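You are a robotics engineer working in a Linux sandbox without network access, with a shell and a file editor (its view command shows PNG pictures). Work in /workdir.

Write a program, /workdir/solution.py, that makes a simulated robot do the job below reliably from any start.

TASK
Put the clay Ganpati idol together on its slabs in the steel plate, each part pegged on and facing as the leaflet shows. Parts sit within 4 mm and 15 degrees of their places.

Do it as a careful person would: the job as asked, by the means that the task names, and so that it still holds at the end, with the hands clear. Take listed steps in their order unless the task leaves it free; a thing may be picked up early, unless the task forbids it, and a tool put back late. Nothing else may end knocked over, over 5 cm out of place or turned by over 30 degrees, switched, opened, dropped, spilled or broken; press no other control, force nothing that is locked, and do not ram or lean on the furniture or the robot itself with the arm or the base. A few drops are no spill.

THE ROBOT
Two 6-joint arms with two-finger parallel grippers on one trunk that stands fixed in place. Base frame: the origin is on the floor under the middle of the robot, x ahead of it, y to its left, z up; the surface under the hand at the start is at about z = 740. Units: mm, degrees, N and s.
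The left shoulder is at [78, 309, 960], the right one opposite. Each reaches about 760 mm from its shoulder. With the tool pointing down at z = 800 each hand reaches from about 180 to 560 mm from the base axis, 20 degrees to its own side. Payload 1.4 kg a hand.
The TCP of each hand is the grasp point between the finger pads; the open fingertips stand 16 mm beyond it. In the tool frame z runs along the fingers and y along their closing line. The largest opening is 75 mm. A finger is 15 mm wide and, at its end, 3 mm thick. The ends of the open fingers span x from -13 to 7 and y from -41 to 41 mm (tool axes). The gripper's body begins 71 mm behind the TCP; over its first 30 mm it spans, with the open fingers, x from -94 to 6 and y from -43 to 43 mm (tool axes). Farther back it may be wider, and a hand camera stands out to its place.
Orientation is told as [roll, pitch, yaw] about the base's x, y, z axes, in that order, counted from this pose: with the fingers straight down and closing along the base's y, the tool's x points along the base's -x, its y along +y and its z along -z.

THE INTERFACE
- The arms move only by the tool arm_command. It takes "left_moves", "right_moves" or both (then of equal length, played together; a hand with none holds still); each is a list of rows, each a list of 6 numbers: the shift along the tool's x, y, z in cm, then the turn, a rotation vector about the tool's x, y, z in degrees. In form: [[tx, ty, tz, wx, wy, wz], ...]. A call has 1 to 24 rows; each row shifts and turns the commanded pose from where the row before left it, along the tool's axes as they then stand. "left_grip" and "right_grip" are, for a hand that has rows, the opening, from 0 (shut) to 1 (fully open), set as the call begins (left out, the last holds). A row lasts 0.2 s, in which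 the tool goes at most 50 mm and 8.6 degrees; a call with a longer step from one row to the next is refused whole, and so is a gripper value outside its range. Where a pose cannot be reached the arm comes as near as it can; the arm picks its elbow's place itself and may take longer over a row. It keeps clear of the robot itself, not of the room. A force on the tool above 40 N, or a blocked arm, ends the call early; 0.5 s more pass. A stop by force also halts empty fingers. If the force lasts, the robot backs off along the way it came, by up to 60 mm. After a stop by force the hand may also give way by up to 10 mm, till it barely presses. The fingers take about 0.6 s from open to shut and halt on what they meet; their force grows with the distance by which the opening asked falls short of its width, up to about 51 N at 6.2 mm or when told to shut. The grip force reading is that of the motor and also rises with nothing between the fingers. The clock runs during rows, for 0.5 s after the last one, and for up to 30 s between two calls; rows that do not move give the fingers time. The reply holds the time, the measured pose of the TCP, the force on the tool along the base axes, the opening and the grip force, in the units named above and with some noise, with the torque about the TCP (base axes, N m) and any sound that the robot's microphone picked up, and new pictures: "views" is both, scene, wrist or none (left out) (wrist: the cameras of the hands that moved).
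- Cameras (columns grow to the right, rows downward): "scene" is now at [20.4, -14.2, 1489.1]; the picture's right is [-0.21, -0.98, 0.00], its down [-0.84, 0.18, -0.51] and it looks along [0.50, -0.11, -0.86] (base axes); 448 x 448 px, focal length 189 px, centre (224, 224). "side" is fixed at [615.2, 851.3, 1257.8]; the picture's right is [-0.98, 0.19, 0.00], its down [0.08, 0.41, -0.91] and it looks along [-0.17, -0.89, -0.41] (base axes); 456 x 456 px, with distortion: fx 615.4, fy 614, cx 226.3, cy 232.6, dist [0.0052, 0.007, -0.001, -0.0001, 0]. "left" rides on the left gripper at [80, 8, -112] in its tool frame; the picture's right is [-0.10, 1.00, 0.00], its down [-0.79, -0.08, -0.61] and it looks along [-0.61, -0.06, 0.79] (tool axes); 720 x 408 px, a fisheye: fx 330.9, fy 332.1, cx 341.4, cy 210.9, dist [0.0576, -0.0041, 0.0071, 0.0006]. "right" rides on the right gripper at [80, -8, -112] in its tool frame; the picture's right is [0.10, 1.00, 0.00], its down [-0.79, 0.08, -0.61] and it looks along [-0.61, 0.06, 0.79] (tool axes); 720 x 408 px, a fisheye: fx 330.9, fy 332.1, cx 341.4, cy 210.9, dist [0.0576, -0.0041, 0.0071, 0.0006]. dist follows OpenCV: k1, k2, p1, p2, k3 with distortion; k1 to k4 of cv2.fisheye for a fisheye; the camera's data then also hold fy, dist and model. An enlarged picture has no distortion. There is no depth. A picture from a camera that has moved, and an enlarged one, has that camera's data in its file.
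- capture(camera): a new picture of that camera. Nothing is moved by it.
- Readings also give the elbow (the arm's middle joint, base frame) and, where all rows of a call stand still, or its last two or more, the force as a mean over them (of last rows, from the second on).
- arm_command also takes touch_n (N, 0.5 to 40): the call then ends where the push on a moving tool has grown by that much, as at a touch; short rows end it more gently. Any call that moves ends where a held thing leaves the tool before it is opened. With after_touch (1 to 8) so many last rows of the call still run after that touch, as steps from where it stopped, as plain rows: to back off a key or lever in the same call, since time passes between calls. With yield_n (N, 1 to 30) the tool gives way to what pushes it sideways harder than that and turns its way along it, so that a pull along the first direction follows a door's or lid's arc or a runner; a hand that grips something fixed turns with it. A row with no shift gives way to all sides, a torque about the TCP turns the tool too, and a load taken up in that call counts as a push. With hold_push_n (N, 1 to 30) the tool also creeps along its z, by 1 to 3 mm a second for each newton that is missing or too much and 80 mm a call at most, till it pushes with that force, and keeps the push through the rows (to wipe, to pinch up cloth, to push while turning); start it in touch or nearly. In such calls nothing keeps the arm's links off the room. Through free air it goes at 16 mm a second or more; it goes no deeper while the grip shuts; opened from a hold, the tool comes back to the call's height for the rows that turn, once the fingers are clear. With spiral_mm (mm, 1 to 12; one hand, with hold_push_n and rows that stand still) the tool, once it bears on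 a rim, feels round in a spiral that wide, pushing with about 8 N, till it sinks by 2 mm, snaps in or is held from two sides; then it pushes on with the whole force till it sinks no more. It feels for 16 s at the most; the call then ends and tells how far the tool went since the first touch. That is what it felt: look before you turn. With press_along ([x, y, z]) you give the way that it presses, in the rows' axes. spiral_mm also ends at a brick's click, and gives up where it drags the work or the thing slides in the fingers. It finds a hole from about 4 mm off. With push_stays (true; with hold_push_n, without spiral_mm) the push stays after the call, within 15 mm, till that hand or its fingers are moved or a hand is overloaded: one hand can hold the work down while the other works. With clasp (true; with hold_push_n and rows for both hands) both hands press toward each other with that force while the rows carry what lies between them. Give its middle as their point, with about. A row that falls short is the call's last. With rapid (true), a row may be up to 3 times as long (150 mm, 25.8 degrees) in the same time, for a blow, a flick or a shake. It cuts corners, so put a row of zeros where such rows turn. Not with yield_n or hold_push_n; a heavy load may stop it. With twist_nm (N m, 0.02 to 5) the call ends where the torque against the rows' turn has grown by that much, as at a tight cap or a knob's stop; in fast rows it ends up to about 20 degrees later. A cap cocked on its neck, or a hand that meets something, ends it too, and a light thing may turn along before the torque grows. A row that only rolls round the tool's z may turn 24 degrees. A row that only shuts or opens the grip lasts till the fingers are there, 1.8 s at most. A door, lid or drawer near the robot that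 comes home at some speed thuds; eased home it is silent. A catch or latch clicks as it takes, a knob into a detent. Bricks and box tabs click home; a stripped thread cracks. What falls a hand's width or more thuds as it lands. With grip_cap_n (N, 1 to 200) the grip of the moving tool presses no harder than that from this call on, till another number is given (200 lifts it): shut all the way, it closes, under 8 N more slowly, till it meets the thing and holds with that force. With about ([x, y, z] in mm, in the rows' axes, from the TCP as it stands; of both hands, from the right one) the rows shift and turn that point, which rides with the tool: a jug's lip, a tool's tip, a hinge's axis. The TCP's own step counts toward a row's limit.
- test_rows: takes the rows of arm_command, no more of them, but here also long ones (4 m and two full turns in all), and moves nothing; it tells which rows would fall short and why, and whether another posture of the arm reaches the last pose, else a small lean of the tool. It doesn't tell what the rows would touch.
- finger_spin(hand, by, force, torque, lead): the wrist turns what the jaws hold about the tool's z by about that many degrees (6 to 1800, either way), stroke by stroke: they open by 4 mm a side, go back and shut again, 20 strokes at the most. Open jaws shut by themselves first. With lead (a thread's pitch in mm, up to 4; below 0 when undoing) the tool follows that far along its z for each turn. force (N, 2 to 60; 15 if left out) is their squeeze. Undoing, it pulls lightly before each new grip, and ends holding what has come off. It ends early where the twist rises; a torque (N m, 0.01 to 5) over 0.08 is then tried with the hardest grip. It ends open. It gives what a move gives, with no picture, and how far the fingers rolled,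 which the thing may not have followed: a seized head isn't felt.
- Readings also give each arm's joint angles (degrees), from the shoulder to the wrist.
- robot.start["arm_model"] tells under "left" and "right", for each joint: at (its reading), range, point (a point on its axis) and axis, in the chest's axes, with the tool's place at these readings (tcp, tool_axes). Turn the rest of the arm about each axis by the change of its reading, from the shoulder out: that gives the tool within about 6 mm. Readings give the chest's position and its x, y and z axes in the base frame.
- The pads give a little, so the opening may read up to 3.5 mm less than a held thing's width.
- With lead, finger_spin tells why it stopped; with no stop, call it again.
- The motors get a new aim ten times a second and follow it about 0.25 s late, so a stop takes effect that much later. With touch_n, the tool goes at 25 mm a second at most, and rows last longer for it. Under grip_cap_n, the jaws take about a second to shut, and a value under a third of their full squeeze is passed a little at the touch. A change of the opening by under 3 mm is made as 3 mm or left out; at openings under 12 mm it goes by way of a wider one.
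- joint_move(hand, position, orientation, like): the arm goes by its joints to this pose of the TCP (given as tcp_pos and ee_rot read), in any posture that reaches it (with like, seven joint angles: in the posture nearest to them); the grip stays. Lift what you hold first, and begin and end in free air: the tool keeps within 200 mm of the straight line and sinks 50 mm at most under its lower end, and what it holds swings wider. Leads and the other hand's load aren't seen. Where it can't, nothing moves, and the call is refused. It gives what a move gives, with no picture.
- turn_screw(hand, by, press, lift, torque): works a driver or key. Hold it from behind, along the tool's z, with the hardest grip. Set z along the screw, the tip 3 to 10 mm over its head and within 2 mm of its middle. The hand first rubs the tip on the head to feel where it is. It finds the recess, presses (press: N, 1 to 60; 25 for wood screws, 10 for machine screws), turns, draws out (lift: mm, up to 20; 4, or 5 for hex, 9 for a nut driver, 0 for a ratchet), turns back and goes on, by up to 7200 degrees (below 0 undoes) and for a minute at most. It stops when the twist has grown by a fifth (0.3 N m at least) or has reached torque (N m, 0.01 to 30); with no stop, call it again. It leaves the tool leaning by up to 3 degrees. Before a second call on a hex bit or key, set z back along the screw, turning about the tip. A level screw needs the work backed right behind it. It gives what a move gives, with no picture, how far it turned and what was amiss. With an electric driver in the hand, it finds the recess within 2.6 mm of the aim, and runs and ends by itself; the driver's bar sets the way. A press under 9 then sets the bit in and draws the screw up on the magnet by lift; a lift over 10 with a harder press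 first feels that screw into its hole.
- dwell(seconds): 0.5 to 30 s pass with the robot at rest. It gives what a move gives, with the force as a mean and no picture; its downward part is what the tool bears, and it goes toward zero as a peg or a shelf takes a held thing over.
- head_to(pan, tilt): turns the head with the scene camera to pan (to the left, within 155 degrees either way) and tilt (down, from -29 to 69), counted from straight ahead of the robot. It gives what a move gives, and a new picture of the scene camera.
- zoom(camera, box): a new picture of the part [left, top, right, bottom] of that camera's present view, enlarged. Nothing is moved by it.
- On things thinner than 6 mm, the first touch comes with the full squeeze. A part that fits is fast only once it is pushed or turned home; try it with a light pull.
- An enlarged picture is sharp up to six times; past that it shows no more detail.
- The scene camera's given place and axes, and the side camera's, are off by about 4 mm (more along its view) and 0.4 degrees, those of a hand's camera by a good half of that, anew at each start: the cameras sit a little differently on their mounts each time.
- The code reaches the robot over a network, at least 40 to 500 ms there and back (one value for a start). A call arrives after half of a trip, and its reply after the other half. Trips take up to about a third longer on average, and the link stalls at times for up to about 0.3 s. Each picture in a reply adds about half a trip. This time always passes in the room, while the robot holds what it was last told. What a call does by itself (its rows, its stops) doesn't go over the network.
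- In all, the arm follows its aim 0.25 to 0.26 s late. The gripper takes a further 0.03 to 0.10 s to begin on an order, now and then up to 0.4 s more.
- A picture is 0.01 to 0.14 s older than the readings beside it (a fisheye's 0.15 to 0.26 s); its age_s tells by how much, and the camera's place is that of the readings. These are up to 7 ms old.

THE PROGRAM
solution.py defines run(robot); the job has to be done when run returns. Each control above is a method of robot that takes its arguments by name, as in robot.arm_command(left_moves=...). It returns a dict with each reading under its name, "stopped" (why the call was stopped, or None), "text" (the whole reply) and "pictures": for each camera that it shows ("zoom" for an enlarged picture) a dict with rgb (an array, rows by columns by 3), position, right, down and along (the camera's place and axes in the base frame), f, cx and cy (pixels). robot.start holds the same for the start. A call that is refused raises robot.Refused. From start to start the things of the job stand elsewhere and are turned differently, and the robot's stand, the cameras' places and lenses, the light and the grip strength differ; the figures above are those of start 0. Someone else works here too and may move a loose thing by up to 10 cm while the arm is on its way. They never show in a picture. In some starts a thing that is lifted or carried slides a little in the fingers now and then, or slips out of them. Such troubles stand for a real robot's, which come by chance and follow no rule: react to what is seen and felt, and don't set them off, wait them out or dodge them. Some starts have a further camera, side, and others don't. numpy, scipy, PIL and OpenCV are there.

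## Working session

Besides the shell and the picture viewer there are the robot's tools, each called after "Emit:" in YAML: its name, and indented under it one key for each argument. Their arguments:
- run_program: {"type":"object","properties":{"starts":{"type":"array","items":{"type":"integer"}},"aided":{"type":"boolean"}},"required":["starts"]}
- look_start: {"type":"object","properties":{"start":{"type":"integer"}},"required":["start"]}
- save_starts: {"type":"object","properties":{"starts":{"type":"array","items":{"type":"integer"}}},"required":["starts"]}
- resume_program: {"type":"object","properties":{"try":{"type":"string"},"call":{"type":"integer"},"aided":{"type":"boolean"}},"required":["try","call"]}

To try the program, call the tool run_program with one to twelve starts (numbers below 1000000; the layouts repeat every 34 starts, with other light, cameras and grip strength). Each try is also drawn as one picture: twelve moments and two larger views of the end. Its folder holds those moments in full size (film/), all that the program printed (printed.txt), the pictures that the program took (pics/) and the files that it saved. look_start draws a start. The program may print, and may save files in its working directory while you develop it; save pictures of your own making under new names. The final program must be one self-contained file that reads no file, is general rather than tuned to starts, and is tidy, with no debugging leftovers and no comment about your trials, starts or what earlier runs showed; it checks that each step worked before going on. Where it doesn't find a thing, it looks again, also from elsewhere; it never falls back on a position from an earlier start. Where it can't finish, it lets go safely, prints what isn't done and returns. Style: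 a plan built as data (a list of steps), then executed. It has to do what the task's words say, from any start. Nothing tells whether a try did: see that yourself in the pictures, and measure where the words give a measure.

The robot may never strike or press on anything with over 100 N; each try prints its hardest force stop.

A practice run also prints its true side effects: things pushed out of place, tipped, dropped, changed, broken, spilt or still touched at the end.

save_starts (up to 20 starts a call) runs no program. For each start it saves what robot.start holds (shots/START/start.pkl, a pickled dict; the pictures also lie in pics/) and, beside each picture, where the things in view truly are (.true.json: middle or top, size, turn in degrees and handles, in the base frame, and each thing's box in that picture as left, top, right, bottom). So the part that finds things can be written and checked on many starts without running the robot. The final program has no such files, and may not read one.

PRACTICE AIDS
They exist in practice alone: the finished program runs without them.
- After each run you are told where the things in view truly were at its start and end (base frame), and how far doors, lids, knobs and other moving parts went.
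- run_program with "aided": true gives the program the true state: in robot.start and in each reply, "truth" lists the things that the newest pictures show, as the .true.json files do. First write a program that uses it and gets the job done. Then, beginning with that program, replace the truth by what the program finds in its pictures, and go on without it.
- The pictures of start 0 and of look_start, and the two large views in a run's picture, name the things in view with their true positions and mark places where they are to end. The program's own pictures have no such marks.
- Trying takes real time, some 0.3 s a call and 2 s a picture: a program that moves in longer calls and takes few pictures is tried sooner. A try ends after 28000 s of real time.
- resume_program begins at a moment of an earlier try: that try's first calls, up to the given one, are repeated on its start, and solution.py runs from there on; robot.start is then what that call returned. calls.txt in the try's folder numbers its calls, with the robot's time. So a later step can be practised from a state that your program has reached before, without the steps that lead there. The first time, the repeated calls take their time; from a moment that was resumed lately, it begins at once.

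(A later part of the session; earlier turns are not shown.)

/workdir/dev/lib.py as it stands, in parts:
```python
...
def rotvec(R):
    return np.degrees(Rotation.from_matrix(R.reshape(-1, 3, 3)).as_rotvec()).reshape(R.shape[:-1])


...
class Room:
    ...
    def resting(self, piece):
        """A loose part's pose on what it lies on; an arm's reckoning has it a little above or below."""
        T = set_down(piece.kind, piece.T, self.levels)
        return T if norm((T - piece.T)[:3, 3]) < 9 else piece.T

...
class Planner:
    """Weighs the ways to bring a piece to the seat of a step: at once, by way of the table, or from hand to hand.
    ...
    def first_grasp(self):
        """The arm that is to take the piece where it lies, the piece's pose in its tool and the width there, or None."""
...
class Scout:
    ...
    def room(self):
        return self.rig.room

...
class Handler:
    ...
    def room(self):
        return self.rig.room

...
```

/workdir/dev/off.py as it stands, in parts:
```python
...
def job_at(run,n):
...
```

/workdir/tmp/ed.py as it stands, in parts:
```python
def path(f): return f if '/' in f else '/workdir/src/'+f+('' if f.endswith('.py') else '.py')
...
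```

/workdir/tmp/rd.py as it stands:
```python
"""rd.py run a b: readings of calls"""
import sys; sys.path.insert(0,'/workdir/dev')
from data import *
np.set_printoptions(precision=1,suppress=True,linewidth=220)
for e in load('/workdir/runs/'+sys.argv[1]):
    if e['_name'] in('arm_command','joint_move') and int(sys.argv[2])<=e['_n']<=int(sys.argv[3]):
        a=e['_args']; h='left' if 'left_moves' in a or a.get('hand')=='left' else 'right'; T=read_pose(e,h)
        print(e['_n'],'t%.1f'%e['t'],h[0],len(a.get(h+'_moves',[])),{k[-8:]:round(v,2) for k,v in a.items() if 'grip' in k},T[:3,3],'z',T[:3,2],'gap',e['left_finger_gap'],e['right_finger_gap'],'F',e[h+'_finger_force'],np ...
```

```bash
cd /workdir && cat dev/say.sh; for s in 113 120 105 116; do echo == $s; grep -n "TROUBLE\|END\|CAP" runs/022_start$s/say.txt | cut -c1-160; done
```

```text
#!/bin/bash
# say.sh run first last : lines of say.txt between two call numbers, without the fit details
awk -v a=$2 -v b=$3 '$1+0>=a && $1+0<=b' /workdir/runs/$1/say.txt | sed 's/np.float64(\([-0-9.inf]*\))/\1/g' | grep -v "${4:-fitted}" | cut -c1-150
== 113
35:271 t412 TROUBLE left bolster it is not where it was seen
304:1486 t2292 TROUBLE trunk there is no way to take it
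312:1501 t2334 TROUBLE trunk there is no way to take it
319:1516 t2374 TROUBLE trunk there is no way to take it
331:1541 t2440 TROUBLE trunk there is no way to take it
338:1552 t2468 TROUBLE trunk there is no way to take it
345:1568 t2507 TROUBLE trunk there is no way to take it
352:1583 t2545 TROUBLE trunk there is no way to take it
461:2092 t3376 TROUBLE halo the right arm finds no way
493:2259 t3663 TROUBLE trunk there is no way to take it
500:2274 t3700 TROUBLE trunk there is no way to take it
507:2288 t3734 TROUBLE trunk there is no way to take it
514:2301 t3766 TROUBLE trunk there is no way to take it
526:2327 t3831 TROUBLE trunk there is no way to take it
528:2329 t3845 END cpu 642
== 120
74:449 t648 TROUBLE belly the right arm stopped in row 5 (right hand): the held thing left the tool; the commanded pose is now the measured one
192:1021 t1470 TROUBLE mouse the right arm stopped in row 4 (right hand): the held thing left the tool; the commanded pose is now the measured one
199:1048 t1504 TROUBLE mouse it has slid in the fingers
235:1212 t1754 TROUBLE chest the right arm stopped in row 5 (right hand): the held thing left the tool; the commanded pose is now the measured one
311:1553 t2264 TROUBLE head the fingers met something on their way
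320:1591 t2325 TROUBLE head the fingers met something on their way
377:1848 t2726 TROUBLE trunk the right arm stopped in row 11 (right hand): the held thing left the tool; the commanded pose is now the measured one
387:1886 t2780 TROUBLE trunk there is no way to take it
394:1898 t2825 TROUBLE trunk there is no way to take it
401:1913 t2869 TROUBLE trunk there is no way to take it
408:1923 t2908 TROUBLE trunk there is no way to take it
415:1933 t2949 TROUBLE trunk there is no way to take it
535:2487 t3801 TROUBLE halo it does not lie in the fingers as it did
574:2646 t4056 TROUBLE halo it does not go onto its peg
576:2648 t4058 END cpu 590
== 105
54:388 t579 TROUBLE left bolster it has slid in the fingers
58:394 t585 TROUBLE left bolster it has slid in the fingers
296:1584 t2392 TROUBLE head it has slid in the fingers
300:1591 t2402 TROUBLE head it has slid in the fingers
304:1600 t2413 TROUBLE head it has slid in the fingers
405:2043 t3101 TROUBLE crown there is no way to take it
411:2057 t3125 TROUBLE crown there is no way to take it
418:2071 t3147 TROUBLE crown there is no way to take it
428:2124 t3240 TROUBLE crown the fingers did not close on it as they should
454:2245 t3436 TROUBLE crown the fingers did not close on it as they should
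460:2260 t3452 TROUBLE crown there is no way to take it
659:3308 t5101 TROUBLE crown there is no way to take it
665:3322 t5120 TROUBLE crown there is no way to take it
671:3338 t5140 TROUBLE crown there is no way to take it
673:3340 t5146 END cpu 519
== 116
34:280 t406 TROUBLE left bolster it is not where it was seen
292:1983 t2727 TROUBLE trunk it is nowhere to be seen
461:2837 t4014 END cpu 481
```

```bash
cd /workdir && cat tmp/p1.py; cat dev/off.py; cat dev/spot.py | head -30; ls runs/022_start113 runs/022_start113/film
```

```text
"""p1.py run:call[:kind] ... first_grasp at a logged state"""
import sys,time,os; sys.path.insert(0,'/workdir/dev')
from off import *
np.set_printoptions(precision=1,suppress=True,linewidth=200)
L=[]; lib.DEV.say=lambda *a:L.append(' '.join(map(str,a)).replace('np.float64','').replace("'",'').replace('(','').replace(')',''))
for a in sys.argv[1:]:
    run,n,*k=a.split(':'); job,st=job_at(run,int(n)); room=job.room; A=job.rig.arms
    if k: st=STEPS[k[0]]
    p=max([p for p in room.loose if p.kind is st.kind],key=lambda p:p.share); p.sure=True
    for rep in range(2):
        L.clear(); t=time.process_time(); P=Planner(A,room,st,p,[],bool(os.environ.get("DARE"))); f=P.first_grasp()
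        if f: G=inv(f[1]); T=P.lying@G; o='%s pad %s z %s y %s w%.0f'%(f[0].hand,apply(G,PINCH),T[:3,2],T[:3,1],f[2])
        else: h=P.hindrance(); o='NONE, hindrance %s'%(h and h[0].kind.shape.__name__)
        print(a,p.centre.round(),'%.0fs'%(time.process_time()-t),o,'|',' '.join(l for l in L if '[]' not in l),flush=True)
"""Offline: job_at(run, call) restores the job as it stood at the last STATE before a call."""
import sys; sys.path.insert(0,'/workdir/dev')
from data import *
import lib, devrun
class Fake:
    Refused=RuntimeError
    def __init__(s): s.start=pickle.load(open('/workdir/shots/0/start.pkl','rb'))
def job_at(run,n):
    last=None
    with open('/workdir/runs/%s/log.pkl'%run,'rb') as f:
        while True:
            try: e=pickle.load(f)
            except Exception: break
            if e['_n']>n: break
            if e['_name']=='state': last=e
    job=Job(Fake()); devrun.restore(lib,job,last['state']); return job,STEPS[last['step']]
lib.DEV.say=lambda *a:print(*a); lib.DEV.keep=lambda *a:None
"""spot.py run x y z [radius] [first last]: crops of all pictures that show a point"""
import sys,glob,json; sys.path.insert(0,'/workdir/dev')
from show import *
run=sys.argv[1]; P=np.array(sys.argv[2:5],float); R=float(sys.argv[5]) if len(sys.argv)>5 else 40; a,b=map(int,sys.argv[6:8]) if len(sys.argv)>7 else (0,1e9); ims=[]
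for f in sorted(glob.glob(f'/workdir/runs/{run}/pics/*.json'),key=lambda f:int(f.split('/')[-1].split('_')[0])):
    n=int(f.split('/')[-1].split('_')[0])
    if not a<=n<=b or 'true' in f: continue
    d=json.load(open(f)); 
    if d.get('model'): continue
    q=np.array([d['right'],d['down'],d['along']])@(P-d['position'])
    if q[2]<50: continue
    u,v=d['f']*q[:2]/q[2]+[d['cx'],d['cy']]; r=R*d['f']/q[2]
    if min(u,v)<r/3 or u>2*d['cx']*9: continue
    im=cv2.imread(f[:-4]+'png')
    if u>im.shape[1]-r/3 or v>im.shape[0]-r/3 or r<12: continue
    c=cv2.warpAffine(im,np.array([[80/r,0,80-80*u/r],[0,80/r,80-80*v/r]]),(160,160))[...,::-1].copy(); cv2.putText(c,str(n),(3,12),0,.45,(255,255,0)); ims.append(c)
print(len(ims)); ims=[ims[int(k)] for k in np.linspace(0,len(ims)-1,min(len(ims),24))]; sheet(ims,8)
runs/022_start113:
calls.txt
film
film.png
log.pkl
pics
printed.txt
say.txt
solution.py

runs/022_start113/film:
00_0s.png
01_90s.png
02_196s.png
03_388s.png
04_744s.png
05_1018s.png
06_1255s.png
07_1721s.png
08_2358s.png
09_2907s.png
10_3395s.png
11_3845s.png
```

```bash
cd /workdir && bash dev/say.sh 022_start113 1440 1502; python dev/spot.py 022_start113 633 89 750 60 0 1502
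```

```text
1447 t2233 shares 0.81 0.89 [33.6  3.5]
1454 t2242 shares 0.84 0.87 [19.3  0.3]
1464 t2261 lowered -0.34
1467 t2262 shares 0.89 0.82 [-0.1  0.3]
1476 t2274 shares 0.92 0.91 [0.7 0.4]
1476 t2274 STATE trunk cpu 254
1486 t2292 seen trunk False 0.93 [  2.8   5.  -13.2]
1486 t2292 seen trunk False 0.99 [  8.8   9.5 -11.6]
1486 t2292 direct []
1486 t2292 detours left 0 []
1486 t2292 detours right 0 []
1486 t2292 TROUBLE trunk there is no way to take it
1488 t2318 STATE trunk cpu 278
1501 t2334 seen trunk True 1.0 [ 0.3 -1.8 -1. ]
1501 t2334 seen trunk True 0.94 [ 0.1 -2.  -0.1]
1501 t2334 seen trunk False 0.0 [-0.9 -9.7 -9.6]
1501 t2334 direct []
1501 t2334 detours left 0 []
1501 t2334 detours right 0 []
1501 t2334 TROUBLE trunk there is no way to take it
48
```

View /workdir/tmp/a.png

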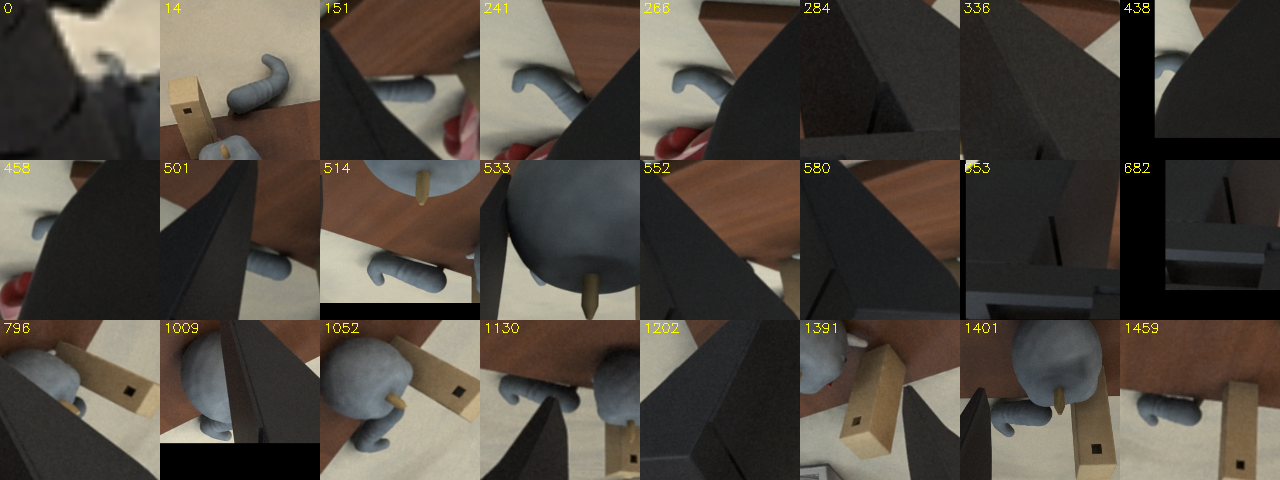

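```bash
cd /workdir && cat tmp/d4.py | head -40; cat > tmp/w1.py <<'E'
import sys; sys.path.insert(0,'/workdir/dev')
from off import *
np.set_printoptions(precision=1,suppress=True,linewidth=200)
job,st=job_at('022_start113',1490); room=job.room; A=job.rig.arms
for b in room.boards+room.furniture: print('box',b.T[:3,3],b.half,rotvec(b.T[:3,:3]))
for p in room.loose: print(p.kind.shape.__name__,p.centre,p.share,p.sure)
p=max([p for p in room.loose if p.kind is st.kind],key=lambda p:p.share)
print(p.T, room.resting(p))
E
python tmp/w1.py
```

```text
from rt import *
import collections
np.set_printoptions(precision=1,suppress=True,linewidth=200)
def name(o,room):
    if isinstance(o,Piece): return o.kind.shape.__name__+('*' if o in room.seated.values() else '')
    if o is TABLE_TOP: return 'table'
    if o in room.boards: return 'board'
    if o in room.furniture: return 'furn%d'%room.furniture.index(o)
    return type(o).__name__
def diag(V,P,room,label):
    r,c=np.nonzero(np.isfinite(V.cost)); c0=V.cost.copy(); k=np.argsort(c0[r,c]+P.costs[c])[:400]; r,c=r[k],c[k]
    for i in range(0,len(r),50): V.check(r[i:i+50],c[i:i+50])
    ok=np.isfinite(V.cost[r,c]); why=collections.Counter()
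    for i,j in list(zip(r[~ok],c[~ok]))[:60]:
        T=V.tools[i,j]; f=carried(T,finger_balls(V.widths[i,j]+V.spare)); w=carried(T,wrist_balls())
        g=[(clearance([o],f),'f:'+name(o,room)) for o in V.obstacles]+[(clearance([o],w)/2-1.7,'w:'+name(o,room)) for o in V.obstacles]
        m=min(g,key=lambda a:a[0]); why[m[1] if m[0]<.3 else 'other']+=1
    print('  ',label,'ik',np.isfinite(c0).sum(),'ok',ok.sum(),dict(why))
    for i,j in sorted(zip(r[ok],c[ok]),key=lambda a:V.cost[a]+P.costs[a[1]])[:2]:
        G=inv(P.grasps[j]); print('      g%.1f p%.1f c%.1f'%(P.costs[j],c0[i,j],V.cost[i,j]-c0[i,j]),'tcp',G[:3,3],'y',G[:3,1],'z',G[:3,2],'w%.0f'%P.widths[j])
s=int(sys.argv[1]); room,A=world(s)
for n,st in enumerate(PLAN):
    c=[p for p in room.loose if p.kind is st.kind]; p=min(c,key=lambda p:norm(p.centre-room.seat(st)[:3,3]))
    if str(n) in sys.argv[2:]:
        P=Planner(A,room,st,p,2.); print(st.name,p.T[:3,3],'tilt %.0f yaw %.0f'%(angle(p.T[:3,2],Z),np.degrees(np.arctan2(p.T[1,0],p.T[0,0]))),len(P.grasps))
        for a in A:
            diag(P.picks(a,P.obstacles),P,room,'pick '+a.hand); diag(P.placings[a],P,room,'place '+a.hand)
    room.loose.remove(p); p.T=room.seat(st); room.seated[st.name]=p
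box [453.9  66.3 652. ] [163.  125.3 100. ] [ 0.  -0.   0.8]
box [ 454.4 -549.1  652. ] [162.2 128.5 100. ] [ 0.  -0.  -0.5]
box [590.5 124.7 721. ] [ 11.  11. 100.] [ 0.  -0.   0.8]
box [501.  129.4 664. ] [  3.   3. 100.] [ 0.  -0.   0.8]
box [ 579.9 -602.1  664. ] [  3.  16. 100.] [ 0.  -0.  -0.5]
box [ 502.8 -612.5  664. ] [  3.   3. 100.] [ 0.  -0.  -0.5]
box [698.9 340.2 672. ] [ 91.1  98.6 100. ] [ 0.  -0.  12.6]
box [600.7 573.6 672. ] [ 53.5  25.2 100. ] [ 0.  -0.  42.5]
box [ 814.  -231.2  791.9] [228 100 200] [-25.6  28.4 -92.9]
ear [ 432.2 -629.6  774.7] 0.9735304586728106 True
ear [476.5 227.9 743.2] 0.9627423334208973 True
modak [ 290.7 -677.4  762.8] 0.9017104849256112 False
halo [ 584.2 -599.8  832. ] 0.8835797591588375 False
crown [ 664.8 -519.7  761.8] 0.8375472905213652 False
trunk [630.9  90.4 745.1] 0.9319959706739667 True
trunk [630.6  90.3 746. ] 0.9909048531534287 True
[[  0.8  -0.1  -0.5 612.2]
 [  0.4   0.7   0.6 101.3]
 [  0.3  -0.7   0.6 751.6]
 [  0.    0.    0.    1. ]] [[  0.8  -0.1  -0.5 612.2]
 [  0.4   0.7   0.6 101.3]
 [  0.3  -0.7   0.6 751.6]
 [  0.    0.    0.    1. ]]
```

```bash
cd /workdir && cat > tmp/w1.py <<'E'
import sys; sys.path.insert(0,'/workdir/dev')
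from off import *
np.set_printoptions(precision=1,suppress=True,linewidth=200)
job,st=job_at('022_start113',1490); room=job.room; A=job.rig.arms
ps=sorted([p for p in room.loose if p.kind is st.kind],key=lambda p:p.share); room.loose.remove(ps[0]); p=ps[1]
P=Planner(A,room,st,p,[]); print(P.first_grasp())
E
python tmp/w1.py; bash dev/say.sh 022_start116 1400 1990 "fitted\|shares" | head -120 | tail -90
```

```text
direct []
detours left 1 [(np.float64(47.5), 'rest'), (np.float64(27.7), 'rest'), (np.float64(24.5), 'rest')]
detours right 0 []
(<lib.Arm object at 0x7f2b90a716a0>, array([[ 0.2,  0.8,  0.5,  9.4],
       [ 1. , -0.1, -0.1, -1. ],
       [-0. ,  0.6, -0.8, 21.5],
       [ 0. ,  0. ,  0. ,  1. ]]), np.float64(18.687267498846303))
1402 t1988 seen modak True 0.54 [0.6 0.6 0.4]
1402 t1988 seen trunk False 0.93 [  4.6 -18.  -16.3]
1522 t2140 seen ear True 0.93 [ 2.2 -1.1 -1.3]
1585 t2216 seen ear True 0.94 [-2.2  1.2 -0.1]
1772 t2461 seen ear False 0.15 [2.6 5.  2.7]
1820 t2521 seen crown True 0.81 [ 0.2 -0.2  0.7]
1820 t2521 seen halo True 0.6 [0.4 0.2 0.9]
1820 t2521 seen halo False 0.59 [-1.1 -5.1  2.2]
1834 t2542 seen crown True 0.83 [ 0.   0.8 -0.1]
1877 t2594 seen crown True 0.9 [-0.3  0.2  0.2]
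1877 t2594 seen halo False 0.79 [1.6 0.5 0. ]
1906 t2629 seen ear True 0.85 [-0.1  0.2  0.2]
1906 t2629 seen halo True 0.75 [-1.2 -0.7  0.2]
1914 t2642 seen modak True 0.99 [-0.2 -0.5 -0.4]
1914 t2642 seen ear True 0.89 [-0.5 -0.  -0.2]
1924 t2654 seen modak True 1.0 [-0.6  0.  -0.6]
1983 t2727 TROUBLE trunk it is nowhere to be seen
1985 t2732 STATE right ear cpu 336
```

```bash
cd /workdir && bash dev/say.sh 022_start116 1270 1403 "fitted\|shares"; bash dev/say.sh 022_start116 2440 2600 "fitted\|shares"
```

```text
1302 t1852 lowered -0.05
1315 t1866 STATE trunk cpu 215
1346 t1905 seen modak False 0.61 [ 5.9  2.4 -4. ]
1346 t1905 seen modak False 0.6 [ 2.2  3.8 -2.9]
1346 t1905 seen trunk False 0.43 [  2.1 -14.  -12.8]
1354 t1919 seen modak False 0.74 [ 0.1 -0.2  4.2]
1354 t1919 seen trunk False 0.45 [  3.2 -10.4  -8.1]
1354 t1919 seen trunk False 0.45 [ 1.5 -8.8 -8.3]
1373 t1946 seen crown False 0.8 [-0.2 -1.9  1.4]
1373 t1946 seen halo True 0.8 [ 0.   0.3 -0.3]
1383 t1958 seen ear False 0.94 [-5.9 -0.  -4.2]
1392 t1970 seen modak True 0.65 [ 5.   3.8 -6.7]
1392 t1970 seen trunk False 0.41 [  0.1 -12.5 -11. ]
1392 t1970 seen ear False 0.32 [ 1.6 -3.9 -3. ]
1402 t1988 seen modak True 0.54 [0.6 0.6 0.4]
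1402 t1988 seen trunk False 0.93 [  4.6 -18.  -16.3]
2446 t3402 sighted 0.81 [-0.7  0.2 -0.6] [-0.   0.  -0.2]
2455 t3416 gripped 10.2 8.8 38.3 [-0.5 -0.1  1.9]
2465 t3433 STATE halo cpu 414
2465 t3433 onward [(40.1, 'rest'), (13.4, 'rest'), (17.0, 'rest')]
2487 t3469 put down 0.6
2493 t3479 STATE halo cpu 415
2509 t3500 seen halo True 0.83 [-1.4  1.1 -3.2]
2509 t3500 direct [(4.8, 'left'), (26.1, 'right')]
2509 t3500 PICK halo left 10 60
2516 t3517 sighted 0.74 [-1.8  0.  -2.3] [ 0.1  0.  -0.1]
2525 t3528 sighted 0.66 [ 0.5  1.5 -1. ] [ 0.2  0.1 -0.5]
2534 t3541 gripped 10.2 8.8 38.0 [ 0.9  1.3 -0.2]
2543 t3558 STATE halo cpu 423
2543 t3558 onward [(1.8, 'seat')]
```

```bash
cd /workdir && cat dev/show.py | head -50; python dev/show.py 022_start116 1346 1354 1392 1402
```

```text
"""python dev/show.py run n1 n2 ...: draws the fits logged at those call numbers;  c a b: creep lines"""
import sys; sys.path.insert(0,'/workdir/dev')
from data import *
import lib
def body(t): return Body(getattr(lib,t[0]).solid,t[1])
def view_of(d):
    v=View(cv2.imdecode(d['jpg'],1),d['T'],d['f'],d['c']); v.hand=d['hand']; v.hidden_by=[body(t) for t in d['hidden']]; return v
def score(sh):
    for n in sh.rims:
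        _,_,uv,d=sh.traced(n); m,s=nearest_edges(sh.picture,uv,d,.9); sh.matches[n]=1.5*np.array([(np.minimum(2*s,1)*np.exp(-(m/.9)**4)).sum(),len(uv)])
def shot_of(s):
    sh=Shot(view_of(s['view']),(),{n:(getattr(lib,k).solid,(T,)) for n,(k,T) in s['things'].items()},[body(t) for t in s['blockers']]); sh.trace(1.5); score(sh); return sh
def draw(sh,size=380):
    im=sh.picture.rgb.copy(); k=size/im.shape[1]; im=cv2.resize(im,(size,size),interpolation=cv2.INTER_AREA if k<1 else cv2.INTER_LINEAR)
    for n in sh.rims:
        _,_,uv,d=sh.traced(n); m,s=nearest_edges(sh.picture,uv,d,.9)
        for p,a in zip(uv,(s>.2)&(abs(m)<.8)): cv2.circle(im,tuple((p*k*16-8).astype(int)),10,(0,255,0) if a else (255,0,0),-1,cv2.LINE_AA,4)
    return im
def sheet(ims,cols=4,out='/workdir/tmp/a.png'):
    cols=min(cols,len(ims)); ims=ims+[ims[0]*0]*(-len(ims)%cols); cv2.imwrite(out,np.concatenate([np.concatenate(ims[i:i+cols],1) for i in range(0,len(ims),cols)])[...,::-1])
if __name__=='__main__':
    L=load('/workdir/runs/'+sys.argv[1])
    if sys.argv[2]=='c':
        for e in L:
            if e['_name']=='creep' and int(sys.argv[3])<=e['_n']<=int(sys.argv[4]): l,a,p,f=e['v']; print(e['_n'],'%.1f'%l,a,'%.1f'%p,f)
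    else:
        ims=[]
        for e in L:
            if 'shots' in e and str(e['_n']) in sys.argv[2:]:
                for s in e['shots'][-2:]: im=draw(shot_of(s)); cv2.putText(im,'%d %s'%(e['_n'],e['_name']),(4,14),0,.45,(255,255,0)); ims.append(im)
        sheet(ims)
```

View /workdir/tmp/a.png

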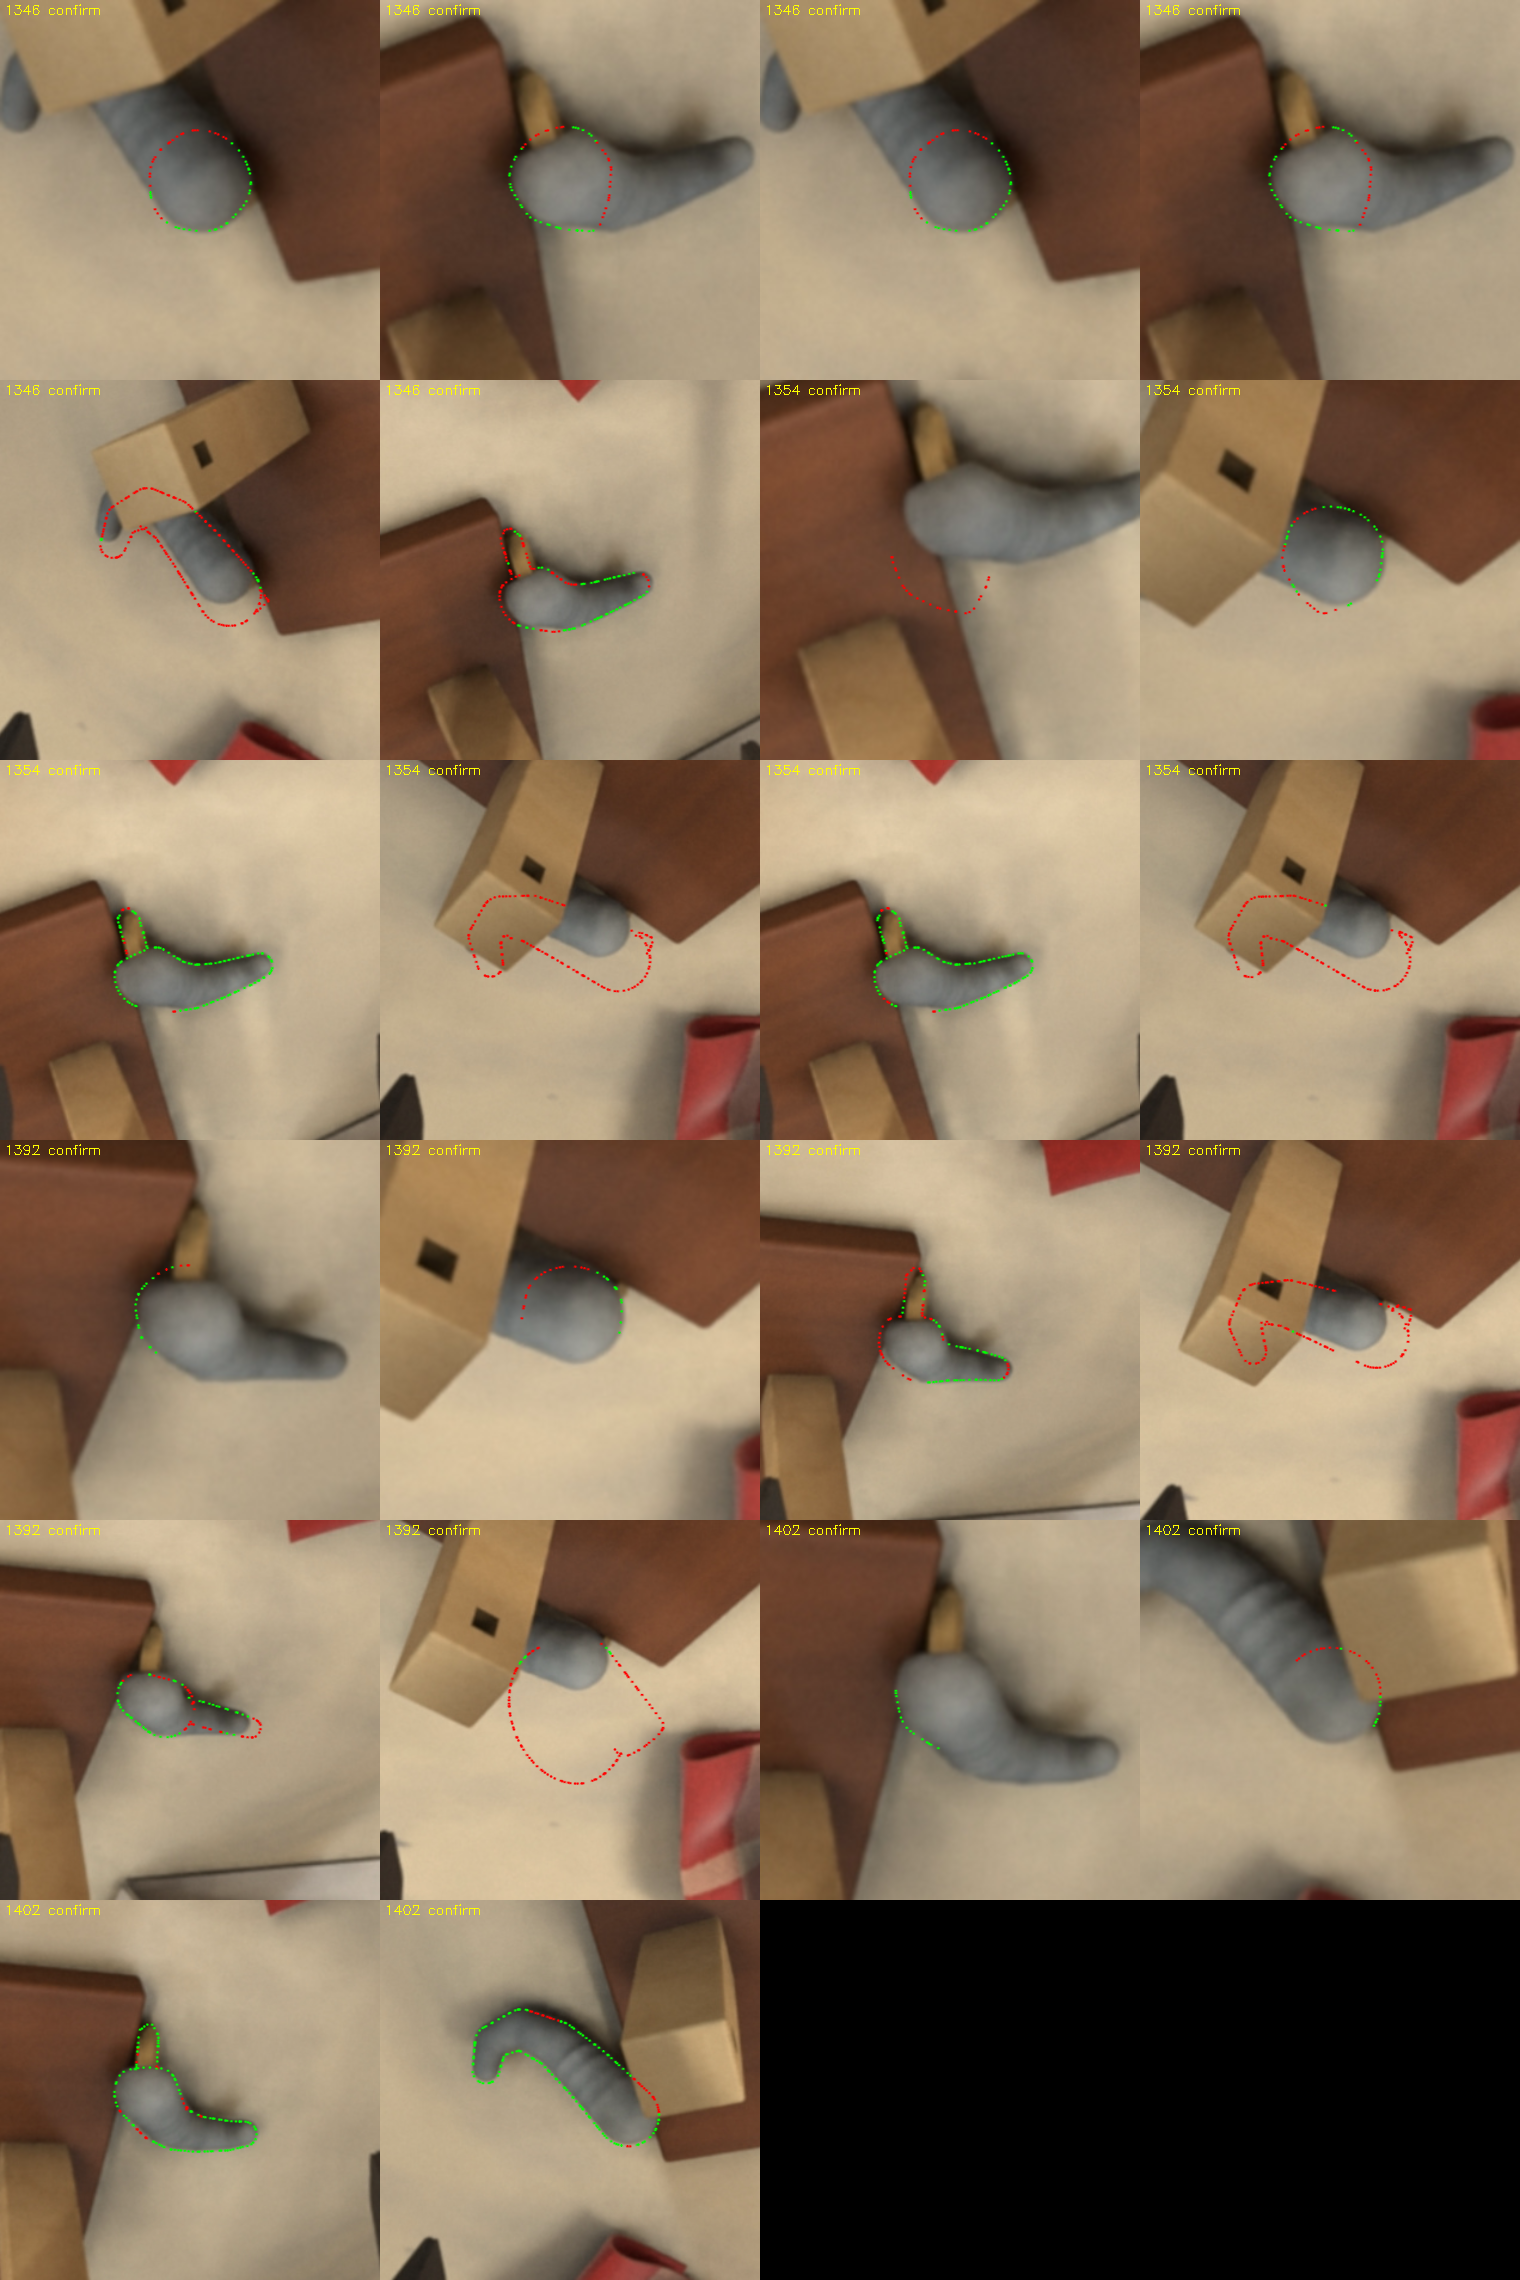

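```bash
cd /workdir && bash dev/say.sh 022_start120 2330 2650 "xxx"
```

```text
2335 t3551 fitted idol [ 0.1  0.1  0.1  0.2 -0.8  0.1] cam [4.2 0.9 4.3] ('modak', array([-0.1,  0.6, -0. ,  0.8, -0.2,  0.1]))
2335 t3551 shares 0.84 0.87 [1.2 0.9]
2335 t3551 STATE halo cpu 529
2344 t3565 seen halo False 0.83 [-1.  -2.9  0. ]
2344 t3565 direct [(20.0, 'right')]
2344 t3565 detours left 0 []
2344 t3565 detours right 57 [(41.5, 'rest'), (15.1, 'rest'), (12.5, 'rest')]
2344 t3565 PICK halo right 10 36
2352 t3588 sighted 0.9 [1.  1.9 0.9] [-0.1 -0.9 -0.1]
2361 t3599 sighted 0.9 [-0.7 -2.   0.2] [ 0.1 -0.1 -0.1]
2369 t3612 gripped 10.2 8.7 42.3 [0.1 1.1 0.2]
2382 t3636 STATE halo cpu 539
2382 t3636 onward [(39.7, 'rest'), (13.7, 'rest'), (10.7, 'rest')]
2399 t3667 put down 1.76
2406 t3678 STATE halo cpu 540
2417 t3688 seen halo True 0.86 [-0.5  0.9  0.5]
2417 t3688 direct [(2.0, 'right')]
2417 t3688 PICK halo right 10 12
2422 t3702 sighted 0.86 [ 0.4 -1.8  0.4] [-0.1 -0.4 -0.1]
2430 t3713 sighted 0.8 [ 0.2 -0.5 -0.2] [-0.1 -0.1  0. ]
2436 t3723 gripped 10.2 9.0 18.0 [-0.9 -0.4  1.9]
2442 t3732 STATE halo cpu 548
2442 t3732 onward [(0.7, 'seat')]
2453 t3747 fitted idol [-0.1 -0.2 -0.1 -0.4 -0.3 -0.1] cam [ 0.6  0.1 -1.3] ('load', array([-0.9, -3.6, -1.8,  0.9,  0.5,  1.4]))
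2453 t3747 shares 0.18 0.94 [ 47.4 119.4]
2457 t3753 fitted idol [-0.1  0.1 -0.  -0.1  0.1 -0.1] cam [ 0.2  0.2 -1.3] ('load', array([-1.8, -0.6,  1.8,  0.2, -1.9,  1.7]))
2457 t3753 shares 0.21 0.95 [ 45.9 120.4]
2477 t3784 fitted idol [ 0.4 -0.1  0.1  0.7  1.2  0.5] cam [2.1 4.2 2.2] ('load', array([ 0.2,  1.2,  0.5, -0.6, -0.9,  0.9]))
2477 t3784 shares 0.22 0.87 [36.9  3.9]
2485 t3796 fitted idol [-0.1 -0.1 -0.   0.2 -0.2 -0.2] cam [2.  3.5 1.9] ('load', array([ 0.4,  0.4,  1.7, -0.8, -0.7,  2.2]))
2485 t3796 shares 0.26 0.87 [33.9  2.9]
2487 t3801 TROUBLE halo it does not lie in the fingers as it did
2489 t3803 STATE halo cpu 558
2489 t3803 onward [(1.1, 'seat')]
2502 t3821 fitted idol [-0.3  0.3 -0.1 -1.1  0.4 -0. ] cam [ 1.   3.4 -0.9] ('load', array([-0. , -0.5, -0.5,  0.4,  0.2,  1.7]))
2502 t3821 shares 0.2 0.91 [ 46.8 122.2]
2505 t3825 fitted idol [-0.   0.1 -0.  -0.   0.  -0.2] cam [ 0.5  3.4 -1. ] ('load', array([ 0. ,  3.4, -0.5, -0.2,  0.2,  0.3]))
2505 t3825 shares 0.2 0.91 [ 46.7 115.7]
2520 t3848 fitted idol [ 0.3 -0.1  0.   1.1 -1.4 -0.1] cam [-0.2 -0.  -0.1] ('load', array([-0.9, -5.7, -0.1,  0.2,  0.9,  0.3]))
2520 t3848 shares 0.55 0.9 [40.5  7.8]
2527 t3859 fitted idol [-0.  -0.1  0.1 -0.   1.2  0.2] cam [-0.3  0.8 -0. ] ('load', array([-0.4, -0. , -1.1,  0.2,  0.7,  0.5]))
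2527 t3859 shares 0.45 0.9 [31.9 10.2]
2538 t3880 lowered 32.25
2541 t3882 fitted idol [-0.   0.  -0.1 -0.3 -0.3  0.1] cam [-0.1  0.6  0.2] ('load', array([ 0.4, -3.4, -0. ,  0.1, -0. , -0.2]))
2541 t3882 shares 0.48 0.92 [32.4 16. ]
2547 t3893 fitted idol [-0.1 -0.1 -0.   0.5  0.4  0.1] cam [0.5 1.  0.2] ('load', array([ 0.2, -1.6,  0.2, -0.2,  0. ,  0.8]))
2547 t3893 shares 0.5 0.92 [32.  19.1]
2558 t3916 lowered 32.21
2562 t3918 fitted idol [ 0.   0.   0.   0.1 -0.   0.1] cam [0.7 1.1 0.3] ('load', array([-0.2, -0.2,  0. , -0.6,  0.1,  0.1]))
2562 t3918 shares 0.49 0.92 [31.6 17.7]
2568 t3929 fitted idol [-0.  -0.   0.1 -0.2  0.1 -0.1] cam [0.7 1.3 0.2] ('load', array([ 0.2,  2.4,  0.1, -1. , -0.2,  0.3]))
2568 t3929 shares 0.47 0.9 [31.  10.6]
2579 t3950 lowered 30.71
2582 t3951 fitted idol [-0.  -0.  -0.1  0.1  0.3  0.3] cam [0.8 1.5 0.5] ('load', array([-0.1, -1.2, -0.1, -0.3,  0.1,  0.1]))
2582 t3951 shares 0.47 0.9 [30.3 12.2]
2589 t3962 fitted idol [-0.   0.   0.1 -0.1  0.2 -0.1] cam [0.8 1.8 0.4] ('load', array([ 0. ,  0.2,  0. , -0.1, -0. ,  0.1]))
2589 t3962 shares 0.48 0.9 [30.2 11. ]
2600 t3984 lowered 30.22
2603 t3985 fitted idol [ 0.  -0.  -0.1  0.4 -0.6 -0.2] cam [1.3 1.1 0.2] ('load', array([-0.2, -0.6,  0.8,  0.5, -0.4, -1.9]))
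2603 t3985 shares 0.47 0.91 [32.2 11.8]
2609 t3995 fitted idol [-0.   0.   0.1 -0.4  0.5 -0.1] cam [0.9 1.6 0.1] ('load', array([ 0.3, -0.9, -0. , -0.4, -0.2, -0.5]))
2609 t3995 shares 0.46 0.9 [32.5 10.9]
2620 t4018 lowered 33.21
2623 t4019 fitted idol [ 0.  -0.  -0.  -0.  -0.3  0. ] cam [0.9 1.  0.1] ('load', array([-0.3,  1.6,  0.3, -0.2, -0.1, -1.3]))
2623 t4019 shares 0.46 0.92 [33.8  7.9]
2629 t4028 fitted idol [-0.  -0.   0.   0.2  0.6 -0. ] cam [1.1 1.7 0. ] ('load', array([-0. , -0.6, -0.6,  0.1,  0.3, -0.5]))
2629 t4028 shares 0.5 0.89 [34.1  8.9]
2640 t4049 lowered 34.61
2643 t4050 fitted idol [-0.   0.   0.  -0.2  0.3  0.3] cam [1.1 2.  0.4] ('load', array([-0.4, -0.5,  1.1,  0.3, -0.3, -0.9]))
2643 t4050 shares 0.47 0.9 [35.1  9.7]
2646 t4056 TROUBLE halo it does not go onto its peg
2648 t4058 STATE halo cpu 590
2648 t4058 END cpu 590
```

```bash
cd /workdir && python dev/show.py 022_start120 2430 2453 2477 2520 2541; python tmp/rd.py 022_start120 2434 2454 | cut -c1-170
```

```text
2434 t3719.8 r 4 {} [ 355.5 -429.6  858.6] z [-0.1 -0.1 -1. ] gap 74.8 22.0 F 0.0 [-0.7 -0.7  0.6]  []
2435 t3722.3 r 3 {'ip_cap_n': 20, 'ght_grip': 0.0} [ 355.6 -429.9  860.2] z [-0.1 -0.1 -1. ] gap 74.8 9.0 F 17.5 [0.3 0.4 0.2]  []
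2436 t3723.4 r 2 {} [ 355.6 -429.9  860.2] z [-0.1 -0.1 -1. ] gap 74.8 9.0 F 18.0 [-0.7 -0.2  0.3]  []
2437 t3724.5 r 2 {'ip_cap_n': 48, 'ght_grip': 0.0} [ 355.7 -429.9  860.2] z [-0.1 -0.1 -1. ] gap 74.8 8.7 F 60.4 [0.9 0.1 0.8]  []
2438 t3726.6 r 7 {} [ 355.4 -430.   863.5] z [-0.1 -0.1 -1. ] gap 74.8 8.7 F 60.2 [ 0.5 -0.3 -3.2]  []
2439 t3728.0 r 4 {} [ 354.1 -430.5  865.9] z [-0.1 -0.1 -1. ] gap 74.8 8.7 F 59.7 [-1.3  0.5 -2.5]  []
2440 t3729.3 r 3 {} [ 355.1 -429.1  868.8] z [-0.1 -0.1 -1. ] gap 74.8 8.7 F 60.2 [-0.2  0.4 -1.6]  []
2441 t3731.0 r 5 {} [ 353.8 -430.   904.1] z [-0.1 -0.1 -1. ] gap 74.8 8.7 F 59.6 [ 0.1  0.6 -2.4]  []
2442 t3732.1 r 2 {} [ 354.  -429.9  904. ] z [-0.1 -0.1 -1. ] gap 74.8 8.7 F 59.8 [ 0.4  0.  -2.9]  []
2444 t3736.5 r 17 {} [ 376.4 -329.4 1069.7] z [ 0.3 -0.2 -0.9] gap 74.8 8.7 F 60.0 [-0.5  0.1 -3. ]  []
2446 t3739.3 r 10 {} [ 492.2 -305.9  929.2] z [-0.   0.2 -1. ] gap 74.8 8.7 F 60.1 [-1.2  1.1 -2.4]  []
2448 t3743.9 l 17 {} [ 338.1 -248.   933.7] z [ 0.7 -0.5 -0.6] gap 74.8 8.7 F 0.1 [ 1.7 -3.3 -0.6]  []
2449 t3744.9 l 2 {} [ 336.3 -248.8  932.7] z [ 0.7 -0.5 -0.6] gap 74.8 8.7 F 0.1 [-0.8  0.5 -0.3]  []
2450 t3746.1 l 2 {} [ 336.2 -248.8  932.7] z [ 0.7 -0.5 -0.6] gap 74.8 8.7 F 0.0 [-0.3 -0.1 -0.2]  []
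2451 t3747.2 r 2 {} [ 492.4 -306.   929.1] z [-0.   0.2 -1. ] gap 74.8 8.7 F 59.9 [-0.2  0.2 -1.5]  []
2454 t3751.5 r 2 {} [ 492.5 -306.1  929. ] z [-0.   0.2 -1. ] gap 74.8 8.7 F 60.3 [-0.9  0.2 -2. ]  []
```

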